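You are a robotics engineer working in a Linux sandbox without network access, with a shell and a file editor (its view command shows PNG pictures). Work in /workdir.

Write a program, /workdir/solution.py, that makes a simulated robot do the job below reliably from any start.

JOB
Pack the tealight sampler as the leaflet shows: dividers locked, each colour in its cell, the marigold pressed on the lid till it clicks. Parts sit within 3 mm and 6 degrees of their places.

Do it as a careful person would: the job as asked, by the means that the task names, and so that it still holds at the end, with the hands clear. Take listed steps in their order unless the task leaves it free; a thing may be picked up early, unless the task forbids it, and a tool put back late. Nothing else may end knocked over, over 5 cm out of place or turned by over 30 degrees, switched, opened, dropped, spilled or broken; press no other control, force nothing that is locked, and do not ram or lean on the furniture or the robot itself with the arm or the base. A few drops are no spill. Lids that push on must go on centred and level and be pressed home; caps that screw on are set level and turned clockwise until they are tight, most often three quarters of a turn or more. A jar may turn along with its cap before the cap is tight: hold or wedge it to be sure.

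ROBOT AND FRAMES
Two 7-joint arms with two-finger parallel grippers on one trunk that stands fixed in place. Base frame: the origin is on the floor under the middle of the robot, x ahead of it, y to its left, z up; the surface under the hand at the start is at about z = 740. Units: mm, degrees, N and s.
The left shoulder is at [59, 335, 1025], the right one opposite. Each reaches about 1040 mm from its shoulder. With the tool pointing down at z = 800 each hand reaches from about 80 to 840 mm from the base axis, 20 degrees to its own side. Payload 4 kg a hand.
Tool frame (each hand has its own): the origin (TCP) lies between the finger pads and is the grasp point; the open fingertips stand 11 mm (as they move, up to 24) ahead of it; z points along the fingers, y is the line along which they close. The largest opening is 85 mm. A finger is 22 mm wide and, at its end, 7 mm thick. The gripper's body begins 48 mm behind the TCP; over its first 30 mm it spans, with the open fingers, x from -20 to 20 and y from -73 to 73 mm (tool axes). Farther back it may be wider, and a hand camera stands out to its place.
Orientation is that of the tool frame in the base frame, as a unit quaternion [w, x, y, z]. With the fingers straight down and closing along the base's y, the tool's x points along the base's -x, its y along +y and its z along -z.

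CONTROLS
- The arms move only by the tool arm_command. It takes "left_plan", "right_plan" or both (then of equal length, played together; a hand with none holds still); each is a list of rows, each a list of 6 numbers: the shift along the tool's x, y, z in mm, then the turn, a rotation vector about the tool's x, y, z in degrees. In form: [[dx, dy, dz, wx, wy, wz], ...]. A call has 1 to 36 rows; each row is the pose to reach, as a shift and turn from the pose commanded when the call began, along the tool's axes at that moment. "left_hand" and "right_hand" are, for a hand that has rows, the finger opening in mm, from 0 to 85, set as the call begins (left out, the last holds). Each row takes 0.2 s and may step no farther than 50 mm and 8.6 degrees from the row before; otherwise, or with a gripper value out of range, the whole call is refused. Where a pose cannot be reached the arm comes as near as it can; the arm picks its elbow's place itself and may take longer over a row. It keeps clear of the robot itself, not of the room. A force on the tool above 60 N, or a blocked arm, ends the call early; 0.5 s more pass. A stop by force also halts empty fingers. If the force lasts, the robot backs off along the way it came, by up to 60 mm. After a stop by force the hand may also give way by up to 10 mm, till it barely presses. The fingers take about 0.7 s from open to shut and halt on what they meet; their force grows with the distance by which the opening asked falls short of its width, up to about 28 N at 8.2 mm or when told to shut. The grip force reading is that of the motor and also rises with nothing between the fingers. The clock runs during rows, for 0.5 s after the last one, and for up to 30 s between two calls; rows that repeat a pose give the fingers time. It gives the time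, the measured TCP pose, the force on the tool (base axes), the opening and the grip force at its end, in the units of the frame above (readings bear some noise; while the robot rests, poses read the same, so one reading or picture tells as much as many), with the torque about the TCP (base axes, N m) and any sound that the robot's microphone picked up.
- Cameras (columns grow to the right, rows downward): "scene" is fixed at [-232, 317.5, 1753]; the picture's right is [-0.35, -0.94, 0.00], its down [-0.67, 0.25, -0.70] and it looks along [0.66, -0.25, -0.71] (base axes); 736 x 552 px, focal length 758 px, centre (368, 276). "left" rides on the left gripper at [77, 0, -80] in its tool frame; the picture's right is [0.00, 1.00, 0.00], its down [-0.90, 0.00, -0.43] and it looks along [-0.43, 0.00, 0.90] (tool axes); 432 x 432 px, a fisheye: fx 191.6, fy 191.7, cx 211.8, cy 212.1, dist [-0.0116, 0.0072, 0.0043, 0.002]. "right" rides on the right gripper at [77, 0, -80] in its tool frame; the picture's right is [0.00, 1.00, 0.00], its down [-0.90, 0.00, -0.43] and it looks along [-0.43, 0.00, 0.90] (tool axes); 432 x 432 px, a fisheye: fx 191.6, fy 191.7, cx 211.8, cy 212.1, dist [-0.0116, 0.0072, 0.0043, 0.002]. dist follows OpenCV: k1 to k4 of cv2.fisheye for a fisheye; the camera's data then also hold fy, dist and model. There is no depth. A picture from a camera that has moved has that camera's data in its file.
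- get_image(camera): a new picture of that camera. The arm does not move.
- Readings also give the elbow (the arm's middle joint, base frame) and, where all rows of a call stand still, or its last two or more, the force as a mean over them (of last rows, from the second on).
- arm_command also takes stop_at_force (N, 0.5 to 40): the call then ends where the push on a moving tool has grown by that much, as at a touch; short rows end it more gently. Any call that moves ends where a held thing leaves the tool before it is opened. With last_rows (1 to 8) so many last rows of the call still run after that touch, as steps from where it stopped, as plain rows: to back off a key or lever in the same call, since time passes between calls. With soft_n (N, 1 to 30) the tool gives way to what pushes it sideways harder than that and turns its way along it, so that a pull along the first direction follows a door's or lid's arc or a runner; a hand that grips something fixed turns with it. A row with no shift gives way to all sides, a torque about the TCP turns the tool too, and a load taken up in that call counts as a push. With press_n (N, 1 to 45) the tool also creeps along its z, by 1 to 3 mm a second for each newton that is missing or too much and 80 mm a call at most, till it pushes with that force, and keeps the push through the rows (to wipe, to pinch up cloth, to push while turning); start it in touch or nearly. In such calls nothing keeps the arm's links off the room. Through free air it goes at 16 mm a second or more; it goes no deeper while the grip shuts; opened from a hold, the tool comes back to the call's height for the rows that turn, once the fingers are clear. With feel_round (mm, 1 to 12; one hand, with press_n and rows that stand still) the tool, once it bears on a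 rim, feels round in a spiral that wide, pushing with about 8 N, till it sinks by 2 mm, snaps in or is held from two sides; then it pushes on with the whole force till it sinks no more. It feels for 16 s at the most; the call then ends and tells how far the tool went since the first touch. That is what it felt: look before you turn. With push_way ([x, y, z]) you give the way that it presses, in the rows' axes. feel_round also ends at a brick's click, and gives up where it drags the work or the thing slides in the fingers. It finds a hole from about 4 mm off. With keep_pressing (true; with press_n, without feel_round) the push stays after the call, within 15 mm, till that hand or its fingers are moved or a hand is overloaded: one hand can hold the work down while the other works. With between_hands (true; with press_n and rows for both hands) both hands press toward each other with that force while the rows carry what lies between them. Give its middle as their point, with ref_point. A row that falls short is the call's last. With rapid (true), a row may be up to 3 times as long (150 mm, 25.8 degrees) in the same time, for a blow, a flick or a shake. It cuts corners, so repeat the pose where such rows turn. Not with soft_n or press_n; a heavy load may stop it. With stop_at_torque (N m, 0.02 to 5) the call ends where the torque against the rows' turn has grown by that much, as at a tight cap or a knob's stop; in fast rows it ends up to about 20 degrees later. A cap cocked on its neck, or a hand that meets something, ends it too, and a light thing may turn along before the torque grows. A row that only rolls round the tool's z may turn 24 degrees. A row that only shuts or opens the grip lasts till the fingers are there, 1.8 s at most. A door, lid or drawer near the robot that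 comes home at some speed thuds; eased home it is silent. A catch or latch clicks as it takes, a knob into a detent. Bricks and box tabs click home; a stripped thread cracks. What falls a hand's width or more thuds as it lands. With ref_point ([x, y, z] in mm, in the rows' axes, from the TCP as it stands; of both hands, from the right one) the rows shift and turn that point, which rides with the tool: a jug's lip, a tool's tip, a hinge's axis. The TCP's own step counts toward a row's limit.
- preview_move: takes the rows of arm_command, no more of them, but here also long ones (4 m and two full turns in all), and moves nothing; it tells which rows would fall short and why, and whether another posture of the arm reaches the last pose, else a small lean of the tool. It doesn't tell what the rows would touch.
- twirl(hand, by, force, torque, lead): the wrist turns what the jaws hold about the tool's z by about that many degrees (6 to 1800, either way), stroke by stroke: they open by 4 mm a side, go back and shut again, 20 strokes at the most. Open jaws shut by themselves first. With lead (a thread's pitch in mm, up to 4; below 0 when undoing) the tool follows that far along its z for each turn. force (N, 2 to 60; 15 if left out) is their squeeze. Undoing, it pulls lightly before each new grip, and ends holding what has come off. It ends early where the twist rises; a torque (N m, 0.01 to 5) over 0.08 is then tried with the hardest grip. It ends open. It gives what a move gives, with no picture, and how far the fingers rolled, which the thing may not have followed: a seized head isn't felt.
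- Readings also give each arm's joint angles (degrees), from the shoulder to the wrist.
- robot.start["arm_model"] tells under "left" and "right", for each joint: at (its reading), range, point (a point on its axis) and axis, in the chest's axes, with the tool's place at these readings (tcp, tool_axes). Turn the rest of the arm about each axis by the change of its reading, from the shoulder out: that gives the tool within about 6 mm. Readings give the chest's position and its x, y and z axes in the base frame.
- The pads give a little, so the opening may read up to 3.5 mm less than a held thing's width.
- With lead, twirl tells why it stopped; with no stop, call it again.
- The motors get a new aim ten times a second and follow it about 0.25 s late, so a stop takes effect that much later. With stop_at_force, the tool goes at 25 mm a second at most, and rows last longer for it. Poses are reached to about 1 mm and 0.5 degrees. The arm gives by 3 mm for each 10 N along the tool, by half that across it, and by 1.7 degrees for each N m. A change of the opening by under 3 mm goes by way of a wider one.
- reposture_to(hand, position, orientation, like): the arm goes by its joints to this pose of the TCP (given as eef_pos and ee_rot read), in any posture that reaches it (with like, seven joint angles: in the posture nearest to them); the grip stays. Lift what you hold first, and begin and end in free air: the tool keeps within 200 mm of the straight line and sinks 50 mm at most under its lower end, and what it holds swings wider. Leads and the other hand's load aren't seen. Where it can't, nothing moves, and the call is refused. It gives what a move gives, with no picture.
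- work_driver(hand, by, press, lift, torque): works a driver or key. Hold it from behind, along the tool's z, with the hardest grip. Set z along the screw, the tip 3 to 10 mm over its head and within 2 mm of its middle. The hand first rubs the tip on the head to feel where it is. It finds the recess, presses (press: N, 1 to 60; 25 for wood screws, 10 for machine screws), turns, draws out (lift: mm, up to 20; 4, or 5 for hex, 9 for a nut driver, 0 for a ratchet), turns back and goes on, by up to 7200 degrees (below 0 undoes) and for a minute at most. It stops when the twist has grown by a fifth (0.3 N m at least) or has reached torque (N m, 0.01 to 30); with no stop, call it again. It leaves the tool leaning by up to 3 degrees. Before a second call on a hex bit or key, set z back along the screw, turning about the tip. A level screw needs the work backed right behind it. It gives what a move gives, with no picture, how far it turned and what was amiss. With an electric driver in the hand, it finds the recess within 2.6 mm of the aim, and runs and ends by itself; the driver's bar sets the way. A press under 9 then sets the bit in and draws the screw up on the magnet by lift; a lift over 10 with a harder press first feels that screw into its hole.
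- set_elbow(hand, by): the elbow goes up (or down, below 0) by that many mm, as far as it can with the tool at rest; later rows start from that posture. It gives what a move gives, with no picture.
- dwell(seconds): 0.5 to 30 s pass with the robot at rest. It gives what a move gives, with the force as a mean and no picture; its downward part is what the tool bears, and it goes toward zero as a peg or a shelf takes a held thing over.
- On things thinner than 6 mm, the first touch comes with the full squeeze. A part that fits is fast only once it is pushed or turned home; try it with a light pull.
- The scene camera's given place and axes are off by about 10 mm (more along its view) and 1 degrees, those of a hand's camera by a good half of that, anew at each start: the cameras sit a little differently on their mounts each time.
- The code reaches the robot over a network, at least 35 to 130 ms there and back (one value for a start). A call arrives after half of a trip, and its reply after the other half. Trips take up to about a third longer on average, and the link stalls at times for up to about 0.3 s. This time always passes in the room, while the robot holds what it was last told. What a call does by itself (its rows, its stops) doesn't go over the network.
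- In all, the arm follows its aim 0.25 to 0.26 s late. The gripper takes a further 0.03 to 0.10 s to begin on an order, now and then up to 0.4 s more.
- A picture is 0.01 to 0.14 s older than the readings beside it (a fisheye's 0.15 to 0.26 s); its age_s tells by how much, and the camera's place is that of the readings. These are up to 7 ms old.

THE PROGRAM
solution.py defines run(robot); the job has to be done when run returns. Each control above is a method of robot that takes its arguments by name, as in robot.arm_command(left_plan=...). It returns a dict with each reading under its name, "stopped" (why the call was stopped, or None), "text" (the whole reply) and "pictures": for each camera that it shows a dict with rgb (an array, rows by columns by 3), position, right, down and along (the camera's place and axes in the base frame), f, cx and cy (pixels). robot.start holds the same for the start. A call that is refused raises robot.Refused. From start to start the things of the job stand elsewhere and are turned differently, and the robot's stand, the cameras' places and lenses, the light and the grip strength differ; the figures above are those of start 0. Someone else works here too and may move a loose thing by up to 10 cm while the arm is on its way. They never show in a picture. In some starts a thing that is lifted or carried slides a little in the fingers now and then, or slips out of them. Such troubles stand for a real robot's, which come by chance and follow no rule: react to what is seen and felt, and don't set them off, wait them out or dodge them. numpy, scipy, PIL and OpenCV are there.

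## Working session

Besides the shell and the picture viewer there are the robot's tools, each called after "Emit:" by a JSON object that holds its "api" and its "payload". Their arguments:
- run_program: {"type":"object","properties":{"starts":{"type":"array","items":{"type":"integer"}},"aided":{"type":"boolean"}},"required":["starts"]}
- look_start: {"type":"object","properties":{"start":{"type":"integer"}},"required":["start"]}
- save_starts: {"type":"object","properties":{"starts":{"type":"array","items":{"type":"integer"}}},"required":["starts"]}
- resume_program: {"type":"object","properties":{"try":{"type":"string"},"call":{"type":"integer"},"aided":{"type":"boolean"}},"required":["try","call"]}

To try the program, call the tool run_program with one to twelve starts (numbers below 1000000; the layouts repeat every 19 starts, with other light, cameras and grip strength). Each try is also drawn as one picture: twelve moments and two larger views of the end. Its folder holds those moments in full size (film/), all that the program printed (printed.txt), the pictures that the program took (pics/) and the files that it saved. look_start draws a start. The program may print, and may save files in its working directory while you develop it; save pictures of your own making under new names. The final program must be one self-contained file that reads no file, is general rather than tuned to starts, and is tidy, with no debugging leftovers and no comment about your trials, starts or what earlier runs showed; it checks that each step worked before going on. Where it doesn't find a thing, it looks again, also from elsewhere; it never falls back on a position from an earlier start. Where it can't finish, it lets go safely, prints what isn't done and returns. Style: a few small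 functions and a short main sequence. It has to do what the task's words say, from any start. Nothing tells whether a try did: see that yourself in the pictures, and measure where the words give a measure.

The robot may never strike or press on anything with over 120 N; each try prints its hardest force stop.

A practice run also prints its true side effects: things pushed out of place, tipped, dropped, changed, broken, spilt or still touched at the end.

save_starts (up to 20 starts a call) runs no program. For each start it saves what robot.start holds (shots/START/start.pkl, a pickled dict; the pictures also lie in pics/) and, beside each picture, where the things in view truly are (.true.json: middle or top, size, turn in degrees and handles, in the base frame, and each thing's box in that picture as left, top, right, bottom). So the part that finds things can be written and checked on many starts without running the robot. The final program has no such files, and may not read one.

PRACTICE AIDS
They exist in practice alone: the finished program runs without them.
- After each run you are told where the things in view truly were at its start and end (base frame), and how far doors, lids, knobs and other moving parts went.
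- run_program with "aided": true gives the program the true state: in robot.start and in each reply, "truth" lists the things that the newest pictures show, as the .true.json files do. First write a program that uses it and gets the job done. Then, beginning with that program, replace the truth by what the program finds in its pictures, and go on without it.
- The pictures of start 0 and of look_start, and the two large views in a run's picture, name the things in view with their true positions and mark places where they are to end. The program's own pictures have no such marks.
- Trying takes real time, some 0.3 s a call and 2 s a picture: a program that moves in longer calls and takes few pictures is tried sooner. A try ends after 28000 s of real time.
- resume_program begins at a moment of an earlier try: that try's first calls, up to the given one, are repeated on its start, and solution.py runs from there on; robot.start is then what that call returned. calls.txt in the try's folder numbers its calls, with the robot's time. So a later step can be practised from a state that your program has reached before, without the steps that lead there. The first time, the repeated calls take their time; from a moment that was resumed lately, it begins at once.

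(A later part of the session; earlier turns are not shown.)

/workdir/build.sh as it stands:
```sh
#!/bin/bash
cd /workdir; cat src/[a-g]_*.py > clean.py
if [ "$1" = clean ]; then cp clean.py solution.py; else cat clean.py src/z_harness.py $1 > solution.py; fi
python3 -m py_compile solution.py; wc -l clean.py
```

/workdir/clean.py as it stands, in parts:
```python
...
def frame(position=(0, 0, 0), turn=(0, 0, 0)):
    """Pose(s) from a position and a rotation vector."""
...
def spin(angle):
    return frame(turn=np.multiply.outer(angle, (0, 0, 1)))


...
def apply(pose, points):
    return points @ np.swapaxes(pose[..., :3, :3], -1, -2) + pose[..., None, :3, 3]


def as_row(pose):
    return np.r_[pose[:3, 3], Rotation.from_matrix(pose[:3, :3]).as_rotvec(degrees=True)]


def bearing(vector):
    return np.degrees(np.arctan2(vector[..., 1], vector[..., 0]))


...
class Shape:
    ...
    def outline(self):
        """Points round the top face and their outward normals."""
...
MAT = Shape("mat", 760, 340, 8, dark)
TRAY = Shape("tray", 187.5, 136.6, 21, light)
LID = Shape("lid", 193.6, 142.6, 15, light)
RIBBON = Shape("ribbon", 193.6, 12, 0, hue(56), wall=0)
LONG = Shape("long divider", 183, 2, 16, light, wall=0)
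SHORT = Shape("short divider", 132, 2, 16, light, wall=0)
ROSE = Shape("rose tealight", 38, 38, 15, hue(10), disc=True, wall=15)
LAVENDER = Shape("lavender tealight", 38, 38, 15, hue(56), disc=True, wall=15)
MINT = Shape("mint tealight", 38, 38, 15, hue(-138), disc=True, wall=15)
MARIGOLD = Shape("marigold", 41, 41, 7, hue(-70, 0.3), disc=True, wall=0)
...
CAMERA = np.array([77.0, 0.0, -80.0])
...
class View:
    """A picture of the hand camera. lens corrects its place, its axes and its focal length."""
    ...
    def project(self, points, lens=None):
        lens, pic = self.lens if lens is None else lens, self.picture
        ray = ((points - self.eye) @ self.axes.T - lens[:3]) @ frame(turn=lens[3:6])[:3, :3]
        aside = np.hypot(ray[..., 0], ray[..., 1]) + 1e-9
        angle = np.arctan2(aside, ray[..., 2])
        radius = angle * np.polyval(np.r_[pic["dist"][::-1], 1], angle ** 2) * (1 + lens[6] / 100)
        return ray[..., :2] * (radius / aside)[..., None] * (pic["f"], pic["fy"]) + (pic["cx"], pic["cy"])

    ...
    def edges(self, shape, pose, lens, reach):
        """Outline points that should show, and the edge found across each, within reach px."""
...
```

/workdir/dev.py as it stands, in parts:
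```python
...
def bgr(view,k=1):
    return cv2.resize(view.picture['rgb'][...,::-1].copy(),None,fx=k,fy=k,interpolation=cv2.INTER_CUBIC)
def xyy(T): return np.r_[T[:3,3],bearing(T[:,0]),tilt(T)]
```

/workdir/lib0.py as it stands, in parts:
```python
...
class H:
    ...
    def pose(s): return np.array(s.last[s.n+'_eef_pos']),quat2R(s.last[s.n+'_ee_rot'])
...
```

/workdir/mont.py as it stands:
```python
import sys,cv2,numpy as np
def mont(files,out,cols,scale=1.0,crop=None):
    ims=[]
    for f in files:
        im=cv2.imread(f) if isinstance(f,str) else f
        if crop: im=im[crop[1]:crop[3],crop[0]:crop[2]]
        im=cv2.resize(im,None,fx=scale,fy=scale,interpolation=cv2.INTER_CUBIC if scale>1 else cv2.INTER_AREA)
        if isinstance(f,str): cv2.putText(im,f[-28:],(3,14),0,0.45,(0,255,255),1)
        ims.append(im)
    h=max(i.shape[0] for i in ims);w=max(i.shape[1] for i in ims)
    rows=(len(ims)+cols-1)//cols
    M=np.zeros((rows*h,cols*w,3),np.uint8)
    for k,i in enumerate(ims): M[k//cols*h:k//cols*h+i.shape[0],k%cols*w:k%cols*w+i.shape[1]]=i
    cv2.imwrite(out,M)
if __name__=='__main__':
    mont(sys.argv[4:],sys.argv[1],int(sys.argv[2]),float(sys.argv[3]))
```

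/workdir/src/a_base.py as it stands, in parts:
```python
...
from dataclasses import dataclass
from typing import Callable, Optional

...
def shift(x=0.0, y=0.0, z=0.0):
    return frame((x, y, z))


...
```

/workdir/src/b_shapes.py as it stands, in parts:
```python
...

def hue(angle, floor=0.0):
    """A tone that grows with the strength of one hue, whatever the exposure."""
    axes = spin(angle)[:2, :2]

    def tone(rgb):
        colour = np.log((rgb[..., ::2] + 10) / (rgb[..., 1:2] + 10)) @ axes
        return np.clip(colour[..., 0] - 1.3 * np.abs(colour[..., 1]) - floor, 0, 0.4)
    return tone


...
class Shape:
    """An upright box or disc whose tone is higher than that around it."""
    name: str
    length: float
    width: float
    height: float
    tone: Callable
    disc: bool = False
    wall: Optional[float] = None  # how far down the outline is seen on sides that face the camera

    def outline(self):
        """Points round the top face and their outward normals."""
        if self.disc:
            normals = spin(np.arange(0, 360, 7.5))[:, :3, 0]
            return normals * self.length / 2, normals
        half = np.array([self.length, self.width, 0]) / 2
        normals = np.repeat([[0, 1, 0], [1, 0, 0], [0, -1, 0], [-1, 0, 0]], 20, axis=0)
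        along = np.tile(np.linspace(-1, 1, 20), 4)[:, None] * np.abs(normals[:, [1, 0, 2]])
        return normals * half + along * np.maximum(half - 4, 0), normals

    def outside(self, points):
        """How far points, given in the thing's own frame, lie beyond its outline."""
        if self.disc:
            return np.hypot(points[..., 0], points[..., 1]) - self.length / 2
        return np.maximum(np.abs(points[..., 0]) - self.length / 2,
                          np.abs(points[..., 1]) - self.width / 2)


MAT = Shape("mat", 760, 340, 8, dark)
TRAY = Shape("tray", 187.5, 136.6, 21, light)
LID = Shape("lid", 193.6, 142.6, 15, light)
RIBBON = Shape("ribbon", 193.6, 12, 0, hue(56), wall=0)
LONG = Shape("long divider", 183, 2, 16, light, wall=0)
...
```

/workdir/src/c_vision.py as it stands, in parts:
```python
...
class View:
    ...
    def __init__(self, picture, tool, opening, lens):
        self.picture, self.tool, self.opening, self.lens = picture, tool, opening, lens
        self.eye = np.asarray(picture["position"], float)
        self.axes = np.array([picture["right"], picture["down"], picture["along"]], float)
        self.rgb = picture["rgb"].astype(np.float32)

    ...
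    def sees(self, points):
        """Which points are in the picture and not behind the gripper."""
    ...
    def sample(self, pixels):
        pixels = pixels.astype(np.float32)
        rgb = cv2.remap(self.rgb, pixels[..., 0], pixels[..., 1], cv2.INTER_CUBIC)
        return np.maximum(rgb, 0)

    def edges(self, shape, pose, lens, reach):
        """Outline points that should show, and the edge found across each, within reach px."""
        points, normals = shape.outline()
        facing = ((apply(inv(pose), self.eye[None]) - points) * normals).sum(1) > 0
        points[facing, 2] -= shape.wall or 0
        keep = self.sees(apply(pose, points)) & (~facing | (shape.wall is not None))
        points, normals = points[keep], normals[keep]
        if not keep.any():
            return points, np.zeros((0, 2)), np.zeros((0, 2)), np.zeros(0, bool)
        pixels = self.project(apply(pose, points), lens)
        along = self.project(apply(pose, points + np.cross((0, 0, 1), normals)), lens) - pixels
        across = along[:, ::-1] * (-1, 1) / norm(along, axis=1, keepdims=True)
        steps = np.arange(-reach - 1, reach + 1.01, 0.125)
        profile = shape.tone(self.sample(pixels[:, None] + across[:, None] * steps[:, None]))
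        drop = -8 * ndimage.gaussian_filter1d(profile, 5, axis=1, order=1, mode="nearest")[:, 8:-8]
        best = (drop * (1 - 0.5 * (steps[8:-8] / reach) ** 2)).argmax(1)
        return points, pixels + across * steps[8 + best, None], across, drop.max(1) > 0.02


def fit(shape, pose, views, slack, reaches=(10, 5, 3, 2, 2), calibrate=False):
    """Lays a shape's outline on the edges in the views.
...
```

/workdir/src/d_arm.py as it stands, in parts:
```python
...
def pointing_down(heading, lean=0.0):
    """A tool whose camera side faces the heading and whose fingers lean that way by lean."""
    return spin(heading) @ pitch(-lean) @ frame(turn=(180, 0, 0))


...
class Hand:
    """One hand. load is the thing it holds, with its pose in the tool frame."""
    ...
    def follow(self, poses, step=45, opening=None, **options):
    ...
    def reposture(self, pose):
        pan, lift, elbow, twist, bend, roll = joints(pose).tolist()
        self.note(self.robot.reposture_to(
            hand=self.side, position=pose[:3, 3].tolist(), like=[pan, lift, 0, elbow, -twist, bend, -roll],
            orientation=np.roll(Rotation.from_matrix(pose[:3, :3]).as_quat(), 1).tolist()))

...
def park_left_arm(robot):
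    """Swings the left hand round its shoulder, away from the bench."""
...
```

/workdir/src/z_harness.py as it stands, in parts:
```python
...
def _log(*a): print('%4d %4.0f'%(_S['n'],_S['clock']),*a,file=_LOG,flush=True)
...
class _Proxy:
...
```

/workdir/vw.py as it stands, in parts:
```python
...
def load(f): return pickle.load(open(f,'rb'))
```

```bash
cd /workdir; cut -c1-200 runs/014_start4/log.txt
```

```text
   1    7   search mat 0.27(510,-392)
   1    7   fit find_mat mat q0.86 [ 501.5 -389.2  748.    89.9    0. ] d [ 3.3  9.   0.   0.   0.  -0.1]  
  10   30   search ribbon 0.20(576,-663)
  10   30   search tray 0.41(544,-436)
  12   38   search tray 0.39(542,-434)
  22   60   fit calibrate tray q1.00 [ 548.6 -429.   769.    85.6    0. ] d [ 5.6 -5.9  0.   0.   0.   1.6] vs true [-1.4 -0.   0.5] yaw -0.4 tilt 0 [-3.87, -0.5, -15.5, -0.28, -0.5, -0.4, 0.43]
  22   60   fit survey mat q0.48 [ 499.2 -390.9  748.   -90.     0. ] d [ 1.7 -2.2  0.   0.   0.   0.1]  
  22   60   search short divider 0.32(416,-615)
  22   60   search long divider 0.11(401,-401)
  22   60   search rose tealight 0.34(322,-132) 0.33(346,-16) 0.32(430,-104) 0.30(602,-236) 0.05(672,-108) 0.03(512,-14)
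  22   60   search lavender tealight 0.37(504,-94) 0.36(514,2) 0.36(684,-108) 0.36(488,-246) 0.01(584,-556) 0.00(308,-126)
  22   60   search mint tealight 0.37(444,-12) 0.36(320,-202) 0.36(320,-346) 0.35(622,-154) 0.00(296,-110) 0.00(318,-88)
  22   60   search marigold 0.18(419,-815) 0.01(415,-333) 0.01(415,-475) 0.01(377,-471) 0.00(383,-335) 0.00(369,-639)
  22   60 PICK long divider
  22   60   plan lean -10 skew 0 span 367 effort 0.1
  24   74   fit measure long divider q1.00 [ 422.4 -399.5  768.    89.9    0. ] d [ 1.  -1.2  0.   0.   0.  -0.1] vs true [-1.6  0.5  0. ] yaw -0.1 tilt 0 
  24   74   plan lean -10 skew 0 span 369 effort 0.1
  26   77   fit measure long divider q1.00 [ 422.3 -399.9  768.    89.9    0. ] d [-0.4  0.   0.   0.   0.  -0. ] vs true [-1.7  0.1  0. ] yaw -0.1 tilt 0 
  30   83   touch 4 left 0.2  err [-0.  -1.2 -0.2 -0.1  0.  -0. ] gap 17.9 q [-24  37 -29 122  51  36  45]
  34   87   fit measure_load long divider q0.97 [ 419.6 -400.   812.3   90.2    0.1] d [ 0.3  1.5 -0.   0.  -0.   0.3] vs true [-1.4  0.   0.3] yaw 0.2 tilt 2 
  36   90   fit measure_tray tray q1.00 [ 548.5 -428.9  769.    85.6    0. ] d [ 0.2  0.   0.   0.   0.  -0. ] vs true [-1.5  0.1  0.5] yaw -0.4 tilt 0 
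  41   99   touch 4 left 4.4 stopped err [-0.4 -0.  -4.4  0.3 -0.  -0.1] gap 2.1 q [-25  47 -31  99  44  49  55]
  42  100   touch 12 left 8.0 stopped err [-1.3  0.3 -7.9  0.1 -0.1 -0. ] gap 2.1 q [-25  47 -31  99  44  49  55]
  46  105   fit measure_tray tray q1.00 [ 549.  -429.   769.    85.3    0. ] d [-0.1 -0.5  0.   0.   0.  -0.3] vs true [-1.   0.   0.5] yaw 0.3 tilt 0 
  46  105   fit confirm long divider q0.64 [ 526.  -427.6  766.4   85.1    0. ] d [-0.5  0.8  0.   0.   0.  -0.2] vs true [-2.  -0.6 -0.6] yaw 0.1 tilt 0 
  46  105 PICK long divider
  46  105   plan lean -10 skew 0 span 328 effort 0.3
  48  108   fit measure long divider q0.97 [ 382.7 -399.5  768.    89.9    0. ] d [ 1.  -1.5  0.   0.   0.  -0.1] vs true [-1.3  0.5  0. ] yaw -0.1 tilt 0 
  48  108   plan lean -10 skew 0 span 330 effort 0.3
  50  111   fit measure long divider q0.97 [ 382.4 -399.9  768.    89.9    0. ] d [-0.4  0.3  0.   0.   0.   0. ] vs true [-1.6  0.1  0. ] yaw -0.1 tilt 0 
  54  117   touch 4 left -1.5  err [ 0.5 -1.2  1.4  0.3  0.1 -0.2] gap 18.2 q [-23  35 -27 128  53  32  41]
  58  121   fit measure_load long divider q0.97 [ 381.5 -399.4  813.3   90.3    0.2] d [-0.2  1.4  0.  -0.  -0.   0.2] vs true [-1.5 -0.4  0.3] yaw 0.3 tilt 0 
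  60  124   fit measure_tray tray q1.00 [ 549.  -428.8  769.    85.3    0. ] d [0.2 0.1 0.  0.  0.  0. ] vs true [-1.   0.2  0.5] yaw 0.3 tilt 0 
  65  133   touch 4 left 4.4 stopped err [-1.4 -0.6 -4.2 -0.2  0.3  0.1] gap 1.9 q [-24  51 -31  90  43  53  58]
  66  135   touch 12 left 8.0 stopped err [-1.2  0.4 -7.9 -0.  -0.2  0. ] gap 1.9 q [-23  51 -31  90  43  53  58]
  70  140   fit measure_tray tray q1.00 [ 548.6 -429.   769.    85.     0. ] d [-0.3  0.3  0.   0.   0.  -0.3] vs true [-1.4  0.   0.5] yaw -0.0 tilt 0 
  70  140   fit confirm long divider q0.38 [ 570.9 -431.   766.4   84.8    0. ] d [-0.  -0.2  0.   0.   0.  -0.1] vs true [-1.1  0.  -0.6] yaw -0.2 tilt 0 
  70  140 PICK short divider
  70  140   plan lean 0 skew 0 span 436 effort 0.3
  72  146   fit measure short divider q0.75 [ 417.2 -572.7  768.    -0.1    0. ] d [ 1.1  0.2  0.   0.   0.  -0.1] vs true [-1.8  0.3  0. ] yaw -0.1 tilt 0 
  72  146   plan lean 0 skew 0 span 437 effort 0.0
  74  149   fit measure short divider q0.88 [ 417.6 -572.8  768.    -0.1    0. ] d [ 0.4 -0.1  0.   0.   0.   0. ] vs true [-1.4  0.2  0. ] yaw -0.1 tilt 0 
  78  154   touch 4 left -1.0  err [ 0.  -0.8  1.   0.3 -0.1 -0.1] gap 17.9 q [-45  40 -16 108  17  35  19]
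  82  159   fit measure_load short divider q1.00 [ 419.4 -572.1  813.2   -0.5    0.5] d [ 1.6  0.   0.   0.  -0.   0. ] vs true [ 0.4 -0.1  0.2] yaw -0.5 tilt 0 
  84  162   fit measure_tray tray q1.00 [ 548.6 -428.9  769.    85.     0. ] d [ 0.1 -0.   0.   0.   0.   0.1] vs true [-1.4  0.1  0.5] yaw 0.0 tilt 0 
  89  169   touch 4 left 20.2 stopped err [  0.2  -0.9 -20.2  -0.   -0.3  -0. ] gap 1.9 q [-21  44 -15  94  14  45  -5]
  91  171   fit measure_tray tray q1.00 [ 548.5 -428.9  769.    85.     0. ] d [-0.   0.2  0.   0.   0.   0. ] vs true [-1.5  0.1  0.5] yaw 0.0 tilt 0 
  96  178   touch 4 left 17.3 stopped err [  0.   -0.4 -17.3  -0.1  -0.7  -0. ] gap 1.9 q [-20  44 -13  94  14  45  -5]
  98  180   fit measure_tray tray q1.00 [ 548.3 -429.   769.    85.1    0. ] d [-0.1  0.2  0.   0.   0.   0. ] vs true [-1.7 -0.   0.5] yaw 0.1 tilt 0 
 103  189   touch 4 left 8.2 stopped err [-0.9 -0.1 -8.2  0.2  0.2  0.1] gap 1.9 q [-20  44 -12  95  13  42  -4]
 105  191   fit measure_tray tray q1.00 [ 547.3 -428.8  769.    85.     0. ] d [ 0.2  1.   0.   0.   0.  -0. ] vs true [-1.7  0.2  0.5] yaw 0.0 tilt 0 
 110  198   touch 4 left 18.3 stopped err [ -0.1   0.5 -18.3  -0.1  -0.3   0.2] gap 1.9 q [-19  43 -12  95  12  44  -4]
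 112  200   fit measure_tray tray q1.00 [ 547.4 -428.6  769.    85.     0. ] d [ 0.2 -0.1  0.   0.   0.   0. ] vs true [-1.6  0.4  0.5] yaw 0.0 tilt 0 
 117  207   touch 4 left 25.0 stopped err [  0.9   0.1 -25.    0.1   0.2  -0. ] gap 1.9 q [-19  43 -11  94  11  44  -2]
 119  209   fit measure_tray tray q1.00 [ 548.6 -428.7  769.    85.1    0. ] d [-0.  -1.2  0.   0.   0.   0.1] vs true [-1.4  0.3  0.5] yaw 0.1 tilt 0 
 124  216   touch 4 left 19.3 stopped err [  0.   -0.1 -19.3  -0.5  -0.1   0.1] gap 1.9 q [-18  43 -10  95  10  43  -2]
 124  216 TROUBLE the short divider does not go into its place
```

```bash
cd /workdir; cat >> dev.py <<'EOF'
SH={x.name:x for x in (MAT,TRAY,LID,RIBBON,LONG,SHORT,ROSE,LAVENDER,MINT,MARIGOLD)}
class Run:
    def __init__(s,d):
        s.d=glob.glob(f'/workdir/runs/{d}*')[0];s.D=pickle.load(open(s.d+'/dev.pkl','rb'));s.lens=s.D['lens'].copy();s.fits=s.D['fits'];s.V=s.D['views']
    def view(s,n,lens=None):
        v=s.V[n];f=f'{s.d}/pics/{n:03d}_right.png';pic=dict(v['pic'],rgb=cv2.imread(f)[...,::-1].copy())
        w=View(pic,v['tool'],v['opening'],s.lens.copy() if lens is None else lens);w.n=n;w.truth=v['truth'];w.load=v['load'];return w
def crop(view,P,k=3,pad=25,size=None):
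    u=view.project(P);lo=np.clip(u.min(0)-pad,0,431).astype(int);hi=np.clip(u.max(0)+pad,1,432).astype(int)
    if size: c=(lo+hi)//2;lo=np.clip(c-np.array(size)//2,0,432-np.array(size));hi=lo+size
    return lo,hi
def showfit(view,shape,pose,k=3,size=None,label=''):
    im=bgr(view,k)
    for part in ((shape,RIBBON) if shape is LID else (shape,)):
        P,U,A,ok=view.edges(part,pose,view.lens,2)
        for p,o in zip(view.project(apply(pose,P)),ok): cv2.circle(im,(int((p[0]+.5)*k),int((p[1]+.5)*k)),1,(0,0,255) if o else (255,0,0),-1)
    lo,hi=crop(view,apply(pose,shape.outline()[0]),size=size);im=im[lo[1]*k:hi[1]*k,lo[0]*k:hi[0]*k].copy()
    cv2.putText(im,f'{view.n} {label}',(3,14),0,.5,(0,255,255),1);return im
EOF
cat > t4.py <<'EOF'
from dev import *
r=Run('014');ims=[]
for f in r.fits:
    if f['who']=='measure_load':
        v=r.view(f['views'][0]);ims.append(showfit(v,SH[f['shape']],f['out'],3,(70,290)));print(as_row(inv(v.tool)@f['out']@spin(0))[:3],as_row(inv(v.tool)@f['pose'])[:3])
for n in (36,84,91,98,105,112,119):
    v=r.view(n);t=[t for t in v.truth if 'divider' in t['name'] and t['centre'][2]>780][0];print(n,apply(inv(v.tool),np.array([t['centre']])),t['tilt'],t['yaw'],bearing(v.tool[:,0]))
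    ims.append(bgr(v,3)[60*3:350*3,185*3:255*3])
mont(ims,'v/a.png',10,1)
EOF
python3 t4.py
```

```text
[ WARN:0@1.176] global loadsave.cpp:275 findDecoder imread_('/workdir/runs/014_start4/pics/034_right.png'): can't open/read file: check file path/integrity
Traceback (most recent call last):
  File "/workdir/t4.py", line 5, in <module>
    v=r.view(f['views'][0]);ims.append(showfit(v,SH[f['shape']],f['out'],3,(70,290)));print(as_row(inv(v.tool)@f['out']@spin(0))[:3],as_row(inv(v.tool)@f['pose'])[:3])
  File "/workdir/dev.py", line 28, in view
    v=s.V[n];f=f'{s.d}/pics/{n:03d}_right.png';pic=dict(v['pic'],rgb=cv2.imread(f)[...,::-1].copy())
                                                                     ~~~~~~~~~~~~~^^^^^^^^^^
TypeError: 'NoneType' object is not subscriptable
```

View /workdir/v/a.png

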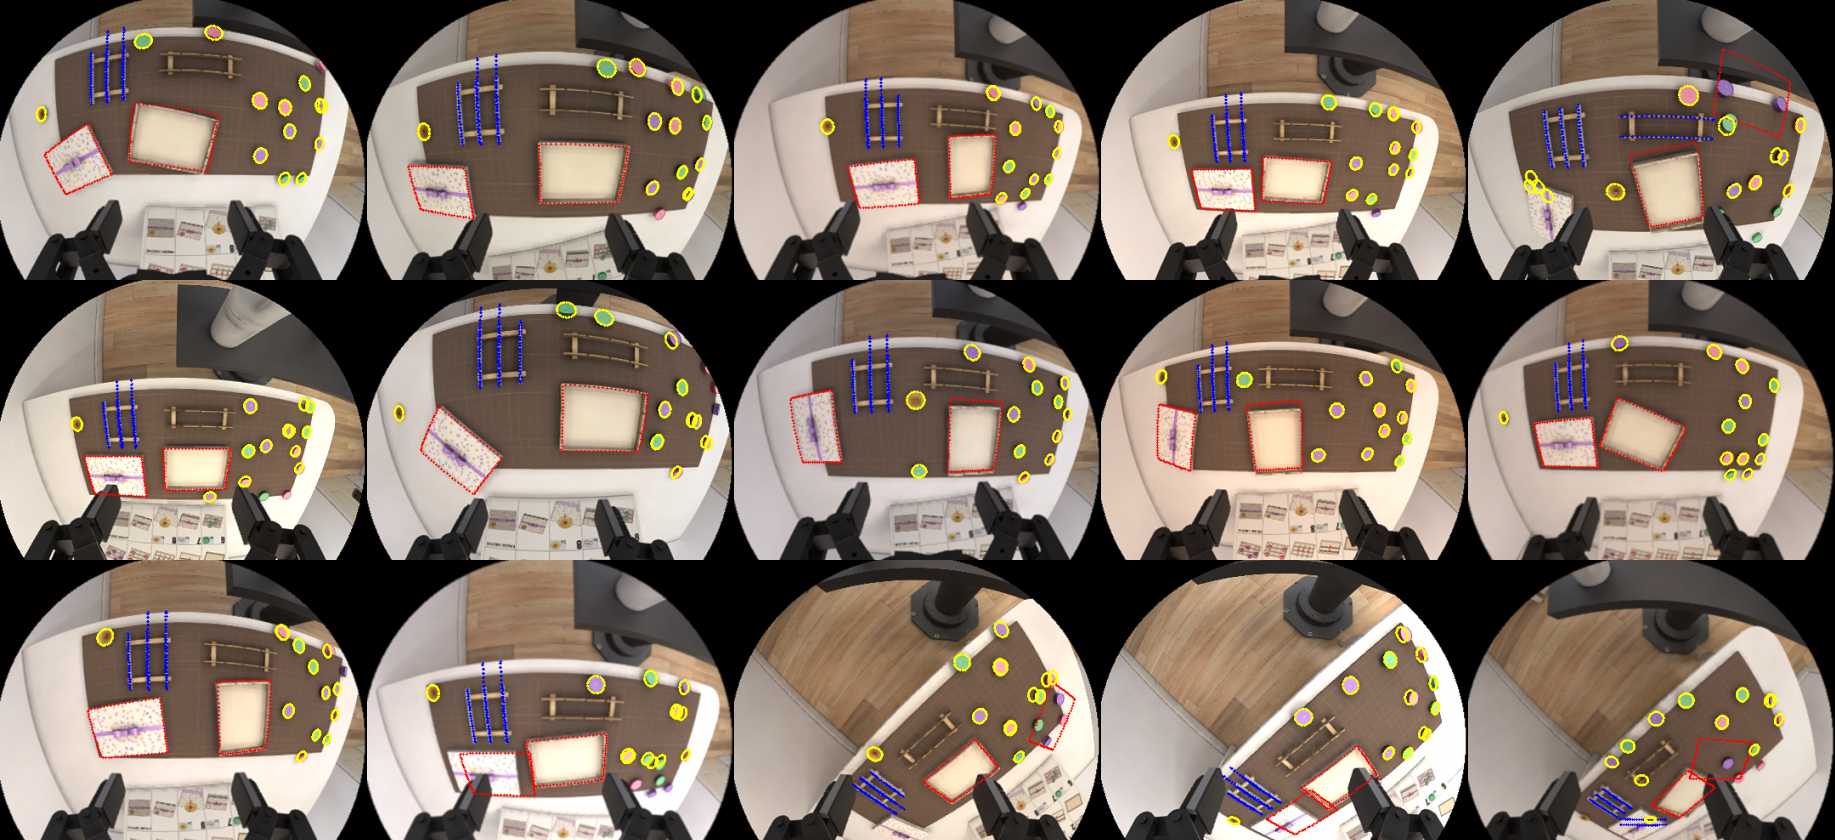

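```bash
cd /workdir; ls runs/014_start4/pics | grep png | tr '\n' ' '; grep image runs/014_start4/calls.txt | cut -d' ' -f1 | tr '\n' ' '; python3 -c "
from dev import *
print(list(Run('014').V))"
```

```text
000_left.png 000_right.png 000_scene.png 006_right.png 009_right.png 011_right.png 014_right.png 017_right.png 020_right.png 022_right.png 025_right.png 028_right.png 030_right.png 033_right.png 035_right.png 045_right.png 047_right.png 060_right.png 062_right.png 065_right.png 074_right.png 077_right.png 089_right.png 091_right.png 094_right.png 103_right.png 105_right.png 113_right.png 121_right.png 129_right.png 137_right.png 145_right.png 4 6 8 10 12 14 16 18 20 22 24 26 34 36 46 48 50 58 60 70 72 74 82 84 91 98 105 112 119 [4, 6, 8, 10, 12, 14, 16, 18, 20, 22, 24, 26, 34, 36, 46, 48, 50, 58, 60, 70, 72, 74, 82, 84, 91, 98, 105, 112, 119]
```

```bash
cd /workdir; python3 - <<'EOF'
s=open('dev.py').read()
s=s.replace("f=f'{s.d}/pics/{n:03d}_right.png';","f=sorted(glob.glob(s.d+'/pics/*_right.png'),key=lambda x:int(x.split('/')[-1].split('_')[0]))[list(s.V).index(n)-len(s.V)];")
open('dev.py','w').write(s)
EOF
python3 t4.py
```

```text
[ 3.31 -1.52 18.2 ] [ 3.07  0.   18.24]
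[ 2.51 -1.45 16.82] [ 2.75 -0.   16.77]
[ 1.12 -0.05 15.1 ] [-0.52  0.   15.1 ]
36 [[ 4.07 -0.   25.79]] 1 -95.0 85.18896392991931
84 [[ 1.18 -0.25 23.4 ]] 0 -5.0 -5.044059319635231
91 [[ 0.78 -0.43 22.3 ]] 3 -5.0 -4.929569858692822
98 [[ 0.67  0.03 23.1 ]] 4 -5.0 -5.158341361743418
105 [[ 0.33 -0.07 22.6 ]] 3 -5.0 -4.700699343131271
112 [[ 0.8  -0.23 22.71]] 3 -5.0 -4.7008464661306855
119 [[ 1.27  0.31 22.49]] 3 -5.0 -4.930036448281426
```

View /workdir/v/a.png

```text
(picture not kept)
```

```bash
cd /workdir; python3 - <<'EOF'
from dev import *
r=Run('014')
for n in r.V:
    v=r.view(n);C=np.eye(4);C[:3,:3]=v.axes.T;C[:3,3]=v.eye
    print(n,as_row(inv(v.tool)@C@inv(frame(CAMERA,(0,-25.5,0))@spin(90))),(inv(v.tool)@C)[:3,3],v.picture['age_s'])
EOF
```

```text
4 [-1.96  0.17  1.04  0.01  0.03  0.03] [ 75.     0.22 -79.  ] 0.195
6 [-1.84 -0.14  0.96  0.01  0.04  0.03] [ 75.1   -0.08 -79.1 ] 0.186
8 [-2.02  0.17  1.05 -0.03  0.04  0.01] [ 74.92   0.13 -79.  ] 0.202
10 [-2.06  0.13  1.24 -0.04  0.06  0.02] [ 74.84   0.09 -78.85] 0.179
12 [-1.64  0.54  1.   -0.09  0.06  0.12] [ 75.28   0.57 -79.08] 0.202
14 [-0.41  1.36  0.88  0.09  0.04  0.01] [ 76.54   1.5  -79.17] 0.175
16 [-0.05  1.45  0.96 -0.02  0.13 -0.01] [ 76.77   1.41 -79.21] 0.183
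18 [-1.74  0.6   1.01  0.01  0.02  0.05] [ 75.23   0.67 -79.03] 0.179
20 [-0.68 -1.35  0.28 -0.11 -0.13  0.03] [ 76.49  -1.47 -79.54] 0.172
22 [-0.95 -1.48  1.22 -0.   -0.05  0.06] [ 76.12  -1.4  -78.72] 0.191
24 [-0.09 -1.96  0.92  0.06  0.01  0.04] [ 76.88  -1.82 -79.1 ] 0.203
26 [-0.21 -1.79  1.14 -0.   -0.03  0.04] [ 76.82  -1.75 -78.82] 0.18
34 [-0.07 -1.67  0.76 -0.05 -0.    0.09] [ 76.93  -1.62 -79.23] 0.182
36 [-0.71 -1.87  0.74 -0.05 -0.06 -0.  ] [ 76.37  -1.94 -79.18] 0.19
46 [-0.55 -1.65  0.67  0.06 -0.03  0.03] [ 76.49  -1.52 -79.29] 0.192
48 [-0.36 -1.39  0.71  0.01 -0.07  0.07] [ 76.74  -1.28 -79.19] 0.178
50 [-0.46 -1.63  0.95 -0.03 -0.1   0.05] [ 76.68  -1.6  -78.92] 0.195
58 [-0.24 -1.61  1.01  0.07 -0.01  0.02] [ 76.77  -1.49 -78.97] 0.177
60 [-0.26 -1.87  0.85  0.   -0.02  0.01] [ 76.76  -1.85 -79.12] 0.177
70 [-0.36 -1.67  1.07 -0.02 -0.01  0.08] [ 76.65  -1.59 -78.93] 0.177
72 [-1.7  -0.28  0.91 -0.02  0.08  0.06] [ 75.18  -0.24 -79.2 ] 0.193
74 [-2.31  0.32  0.8  -0.06  0.03  0.02] [ 74.64   0.27 -79.25] 0.187
82 [-2.08  0.1   1.03 -0.06  0.06  0.05] [ 74.85   0.07 -79.06] 0.202
84 [-1.62  0.12  0.8  -0.01  0.07 -0.06] [ 75.27   0.03 -79.29] 0.171
91 [-1.61 -0.    0.79 -0.05  0.07 -0.03] [ 75.29  -0.12 -79.31] 0.172
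98 [-1.94  0.32  0.7  -0.03 -0.04  0.07] [ 75.11   0.37 -79.25] 0.192
105 [-1.92  0.03  0.66  0.03  0.    0.01] [ 75.08   0.09 -79.35] 0.182
112 [-1.97 -0.26  1.05 -0.07 -0.03  0.05] [ 75.07  -0.28 -78.91] 0.173
119 [-1.96 -0.02  1.11 -0.12  0.04  0.02] [ 74.98  -0.15 -78.94] 0.175
```

```bash
cd /workdir/src; python3 - <<'EOF'
s=open('c_vision.py').read()
s=s.replace('''        self.eye = np.asarray(picture["position"], float)
''','''        self.eye = (tool @ shift(*CAMERA))[:3, 3]
''')
old=s[s.index("        points[facing, 2] -= shape.wall or 0"):s.index("        drop = -8")]
new='''        layers = points - np.multiply.outer(shape.edges, facing[:, None] * (0, 0, 1))
        keep = self.sees(apply(pose, layers[0]))
        points, normals = layers[0, keep], normals[keep]
        if not keep.any():
            return points, np.zeros((0, 2)), np.zeros((0, 2)), np.zeros(0, bool)
        pixels = self.project(apply(pose, layers[:, keep]), lens)
        along = self.project(apply(pose, points + np.cross((0, 0, 1), normals)), lens) - pixels[0]
        across = along[:, ::-1] * (-1, 1) / norm(along, axis=1, keepdims=True)
        steps = np.arange(-reach - 1, reach + 1.01, 0.125)
        profile = np.mean([shape.tone(self.sample(layer[:, None] + across[:, None] * steps[:, None]))
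                           for layer in pixels], axis=0)
'''
s=s.replace(old,new).replace("return points, pixels + across","return points, pixels[0] + across")
open('c_vision.py','w').write(s)
s=open('b_shapes.py').read()
s=s.replace("    wall: Optional[float] = None  # how far down the outline is seen on sides that face the camera","    edges: tuple = (0,)  # depths under the top face at which a side that faces the camera shows edges")
s=s.replace(", wall=0)",")").replace("wall=15","edges=(15,)")
s=s.replace('136.6, 21, light)','136.6, 21, light, edges=(0, 21))').replace('142.6, 15, light)','142.6, 15, light, edges=(0, 15))')
s=s.replace('183, 2, 16, light)','183, 2, 16, kraft, edges=(0, 16))').replace('132, 2, 16, light)','132, 2, 16, white, edges=(0, 16))')
s=s.replace('''def hue(angle''','''def white(rgb):
    return rgb[..., 2] / 255


def kraft(rgb):
    return (rgb[..., 0] - rgb[..., 2]) / 160


def hue(angle''')
open('b_shapes.py','w').write(s)
s=open('a_base.py').read().replace("Callable, Optional","Callable");open('a_base.py','w').write(s)
EOF
cd ..; cat > t5.py <<'EOF'
from dev import *
np.set_printoptions(precision=2)
r=Run(sys.argv[1]);lens=np.zeros(7)
def near(shape,T,tr):
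    L=[t for t in tr or [] if shape.name in t['name']]
    if not L: return ''
    c=(T@shift(z=-shape.height/2))[:3,3];t=min(L,key=lambda t:norm(t['centre']-c));return '%s %.1f'%(c-t['centre'],(bearing(T[:,0])-t['yaw']+90)%180-90)
for f in r.fits:
    if f['shape']=='mat' or f['who']=='measure_tray' and f['views'][0]>90:continue
    V=[r.view(n,lens) for n in f['views']];T,q=fit(SH[f['shape']],f['pose'],V,f['slack'],*f['a'],**f['k'])
    print(f['views'][-1],f['who'],f['shape'],'q %.2f'%q,near(SH[f['shape']],T,V[-1].truth),lens if f['k'] else '',as_row(inv(V[0].tool)@T)[:3] if 'load' in f['who'] else '')
EOF
python3 t5.py 014
cat > x1.py <<'EOF'
def run(robot):
    robot=_Proxy(robot);park_left_arm(robot);h=Hand(robot,'right')
    h.reposture(shift(450,-400,1000)@pointing_down(0))
    rng=np.random.default_rng(0)
    for P,hd,ln in (((550,-430),0,0),((500,-400),-90,-10),((700,-70),45,10),((720,-50),-45,15)):
      for gain in (1,.5,0):
        T=shift(*P,850)@pointing_down(hd,ln)
        h.follow([shift(*rng.normal(0,40,2),60)@T]);h.follow([shift(z=40)@T]*2)
        out=[np.r_[(h.pose[:3,3]-T[:3,3])-(0,0,40),as_row(h.pose@inv(T))[3:]]];prev=40
        for z in (33,27,21,10,0):
            want=shift(z=z)@T;e=as_row(inv(h.pose)@shift(z=prev)@T);g=gain if z>15 else 0
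            tgt=shift(z=z-prev)@h.pose@frame(e[:3]*g,e[3:]*g)
            h.follow([tgt] if z<15 else [tgt,tgt],**(dict(step=2.5,stop_at_force=4) if z<15 else {}));prev=z
            out.append(np.r_[h.pose[:3,3]-want[:3,3],as_row(h.pose@inv(want))[3:]])
        _log(P,gain,' '.join('%5.1f %4.1f %4.1f|%3.1f'%(*o[:3],norm(o[3:])) for o in out))
EOF
./build.sh x1.py
```

```text
22 calibrate tray q 1.00 [ 0.07 -0.13  0.21] -0.4 [ -4.03  -0.98 -14.46  -0.33  -0.46  -0.39   0.46] 
24 measure long divider q 1.00 [0.34 0.39 0.  ] -0.1  
26 measure long divider q 0.99 [ 0.25 -0.06  0.  ] -0.1  
34 measure_load long divider q 0.97 [-0.08  0.13  0.31] 0.0  [ 3.43 -0.22 18.17]
36 measure_tray tray q 1.00 [0.51 0.52 0.54] -0.5  
46 measure_tray tray q 1.00 [0.56 0.54 0.54] 0.2  
46 confirm long divider q 1.00 [-0.17  0.95 -0.56] 0.2  
48 measure long divider q 0.98 [0.06 0.53 0.  ] -0.1  
50 measure long divider q 0.99 [-0.04  0.33  0.  ] -0.1  
58 measure_load long divider q 1.00 [-0.34  0.08  0.3 ] 0.1  [ 2.99 -0.26 16.73]
60 measure_tray tray q 1.00 [0.76 0.16 0.54] 0.3  
70 measure_tray tray q 1.00 [0.19 0.02 0.54] -0.0  
70 confirm long divider q 0.74 [ 0.72  1.38 -0.56] -0.1  
72 measure short divider q 0.75 [-0.56  0.01  0.  ] -0.1  
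74 measure short divider q 0.75 [0.85 0.32 0.  ] -0.1  
82 measure_load short divider q 1.00 [0.31 0.03 0.2 ] -0.4  [ 1.05 -0.15 15.1 ]
84 measure_tray tray q 1.00 [ 0.1  -0.05  0.54] 0.0  
902 clean.py
```

Emit:
{"api": "run_program", "payload": {"starts": [10], "aided": true}}

```text
start 10: the program ran to its end; ended at 120 s after 86 calls; force stops 0; side effects: none; picture: runs/015_start10/film.png
truly, at the start (base frame, mm): sampler tray middle [504.0, 0.0, 758.0], turned -90.0 degrees; long divider middle [334.0, 0.0, 760.0], turned -90.0 degrees; long divider middle [374.0, 0.0, 760.0], turned -90.0 degrees; short divider middle [369.0, -173.0, 760.0], turned 0.0 degrees; short divider middle [369.0, -215.0, 760.0], turned 0.0 degrees; short divider middle [369.0, -257.0, 760.0], turned 0.0 degrees; rose tealight middle [644.0, 275.0, 753.0], turned 119.0 degrees; lavender tealight middle [466.0, 156.0, 756.0], turned 46.0 degrees; mint tealight middle [400.0, 208.0, 756.0], turned 91.0 degrees; rose tealight middle [363.0, 370.0, 756.0], turned 74.0 degrees; lavender tealight middle [479.0, 288.0, 756.0], turned -23.0 degrees; mint tealight middle [283.0, -9.0, 756.0], turned -100.0 degrees; mint tealight middle [547.0, 150.0, 756.0], turned -107.0 degrees; lavender tealight middle [427.0, 394.0, 756.0], turned 133.0 degrees; rose tealight middle [537.0, 375.0, 756.0], turned -16.0 degrees; mint tealight middle [274.0, -85.0, 755.0], turned -3.0 degrees
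truly, at the end (base frame, mm): sampler tray middle [504.0, 0.0, 758.0], turned -90.0 degrees; long divider middle [334.0, 0.0, 760.0], turned -90.0 degrees; long divider middle [374.0, 0.0, 760.0], turned -90.0 degrees; short divider middle [369.0, -173.0, 760.0], turned 0.0 degrees; short divider middle [369.0, -215.0, 760.0], turned 0.0 degrees; short divider middle [369.0, -257.0, 760.0], turned 0.0 degrees; rose tealight middle [644.0, 275.0, 753.0], turned 119.0 degrees; lavender tealight middle [466.0, 156.0, 756.0], turned 46.0 degrees; mint tealight middle [400.0, 208.0, 756.0], turned 91.0 degrees; rose tealight middle [363.0, 370.0, 756.0], turned 74.0 degrees; lavender tealight middle [479.0, 288.0, 756.0], turned -23.0 degrees; mint tealight middle [283.0, -9.0, 756.0], turned -100.0 degrees; mint tealight middle [547.0, 150.0, 756.0], turned -107.0 degrees; lavender tealight middle [427.0, 394.0, 756.0], turned 133.0 degrees; rose tealight middle [537.0, 375.0, 756.0], turned -16.0 degrees; mint tealight middle [274.0, -85.0, 755.0], turned -3.0 degrees
```

```bash
cd /workdir; cut -c10- runs/015_start10/log.txt; cat > t4.py <<'EOF'
from dev import *
r=Run('014');ims=[];lens=np.array([-4.03,-0.98,-14.46,-0.33,-0.46,-0.39,0.46])
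for n,P in ((72,shift(419,-573,768)),(74,shift(419,-573,768))):
    v=r.view(n,lens);T,q=fit(SHORT,P,[v],(3,3,0,0,0,1));print(xyy(T),q);ims.append(showfit(v,SHORT,P,4,(70,230)))
v=r.view(82,lens);ims.append(showfit(v,SHORT,v.tool@shift(0,0,15.1)@pointing_down(0),4,(70,230)))
mont(ims,'v/a.png',10,1)
EOF
python3 t4.py
```

```text
 (550, -430) 1  -1.0  0.5 -0.7|0.1   1.2  0.2  0.9|0.2   2.1 -0.6  0.0|0.5  -0.5  0.4 -0.2|0.3  -1.1  1.2  0.0|0.2   0.4  0.6  0.1|0.3
 (550, -430) 0.5  -1.6  0.6  1.4|0.1  -0.2  1.5  0.3|0.2   0.4  0.3 -0.4|0.2   0.3 -0.5 -1.1|0.2   2.3  0.8 -1.6|0.2   0.9  0.9 -2.7|0.2
 (550, -430) 0   1.3  2.0  0.2|0.1   0.0  1.3  0.5|0.2  -1.0  0.3  0.8|0.1  -0.6  0.0  0.2|0.2  -1.1 -1.7  0.1|0.1  -1.4 -1.9  1.1|0.1
 (500, -400) 1   0.1  0.5  0.6|0.2  -0.7 -1.3 -0.2|0.1  -0.1 -0.2 -0.2|0.1  -0.1  0.5  1.2|0.4   0.4  1.2  1.4|0.4   0.9  0.8  0.2|0.4
 (500, -400) 0.5  -3.6  0.1 -1.3|0.3  -1.3  0.6  0.5|0.3  -0.7  0.1  1.2|0.3   0.0  0.5  1.6|0.2   0.5  1.2  1.6|0.2   1.7  0.6  1.3|0.2
 (500, -400) 0   0.1 -0.7 -0.8|0.4   0.0 -0.9 -0.2|0.4   0.7 -0.9  0.8|0.4   1.5 -0.5 -0.1|0.4   1.5  0.0  1.2|0.5   1.7 -1.4  1.6|0.4
 (700, -70) 1  -0.3  0.5  0.7|0.4   0.7  0.1  0.3|0.3  -0.3  0.1 -0.2|0.4   0.2  0.0 -0.6|0.3   0.0  0.5  0.8|0.4   0.3 -1.1 -1.0|0.4
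 (700, -70) 0.5  -1.0  0.4 -2.3|0.4   0.0 -0.4  0.7|0.3  -0.4  0.5 -0.3|0.3   0.2 -0.1 -0.3|0.4   0.6  0.1  0.6|0.3  -0.1 -0.5  0.7|0.3
 (700, -70) 0   0.5 -1.1  0.1|0.5   0.7 -1.0  0.6|0.5   1.7 -0.2  0.7|0.5   1.6 -0.3  0.3|0.5   2.5  0.0 -0.1|0.5   1.4  0.4 -0.2|0.5
 (720, -50) 1  -2.2  0.8 -2.4|0.4   1.6  0.0  1.7|0.3  -1.0  0.1 -0.3|0.4   1.5 -0.7 -0.4|0.6   0.3 -0.6  0.1|0.6   0.5 -0.7  0.2|0.6
 (720, -50) 0.5   2.1 -0.7  1.0|0.2  -0.2 -0.8  0.7|0.2   0.7 -0.4 -0.3|0.2   0.8  1.0  0.2|0.2   1.7 -0.2 -1.2|0.2   0.7  0.5  0.8|0.2
 (720, -50) 0  -1.8  0.7  1.1|0.1  -0.2  0.7  0.4|0.1  -0.1  0.6  0.3|0.1  -0.3 -0.1  0.6|0.1   0.2 -1.5 -0.3|0.1   0.1 -3.2 -1.2|0.1
[ 418.5  -572.99  768.     -0.09    0.  ] 0.75
[ 419.83 -572.48  768.     -0.06    0.  ] 0.75
```

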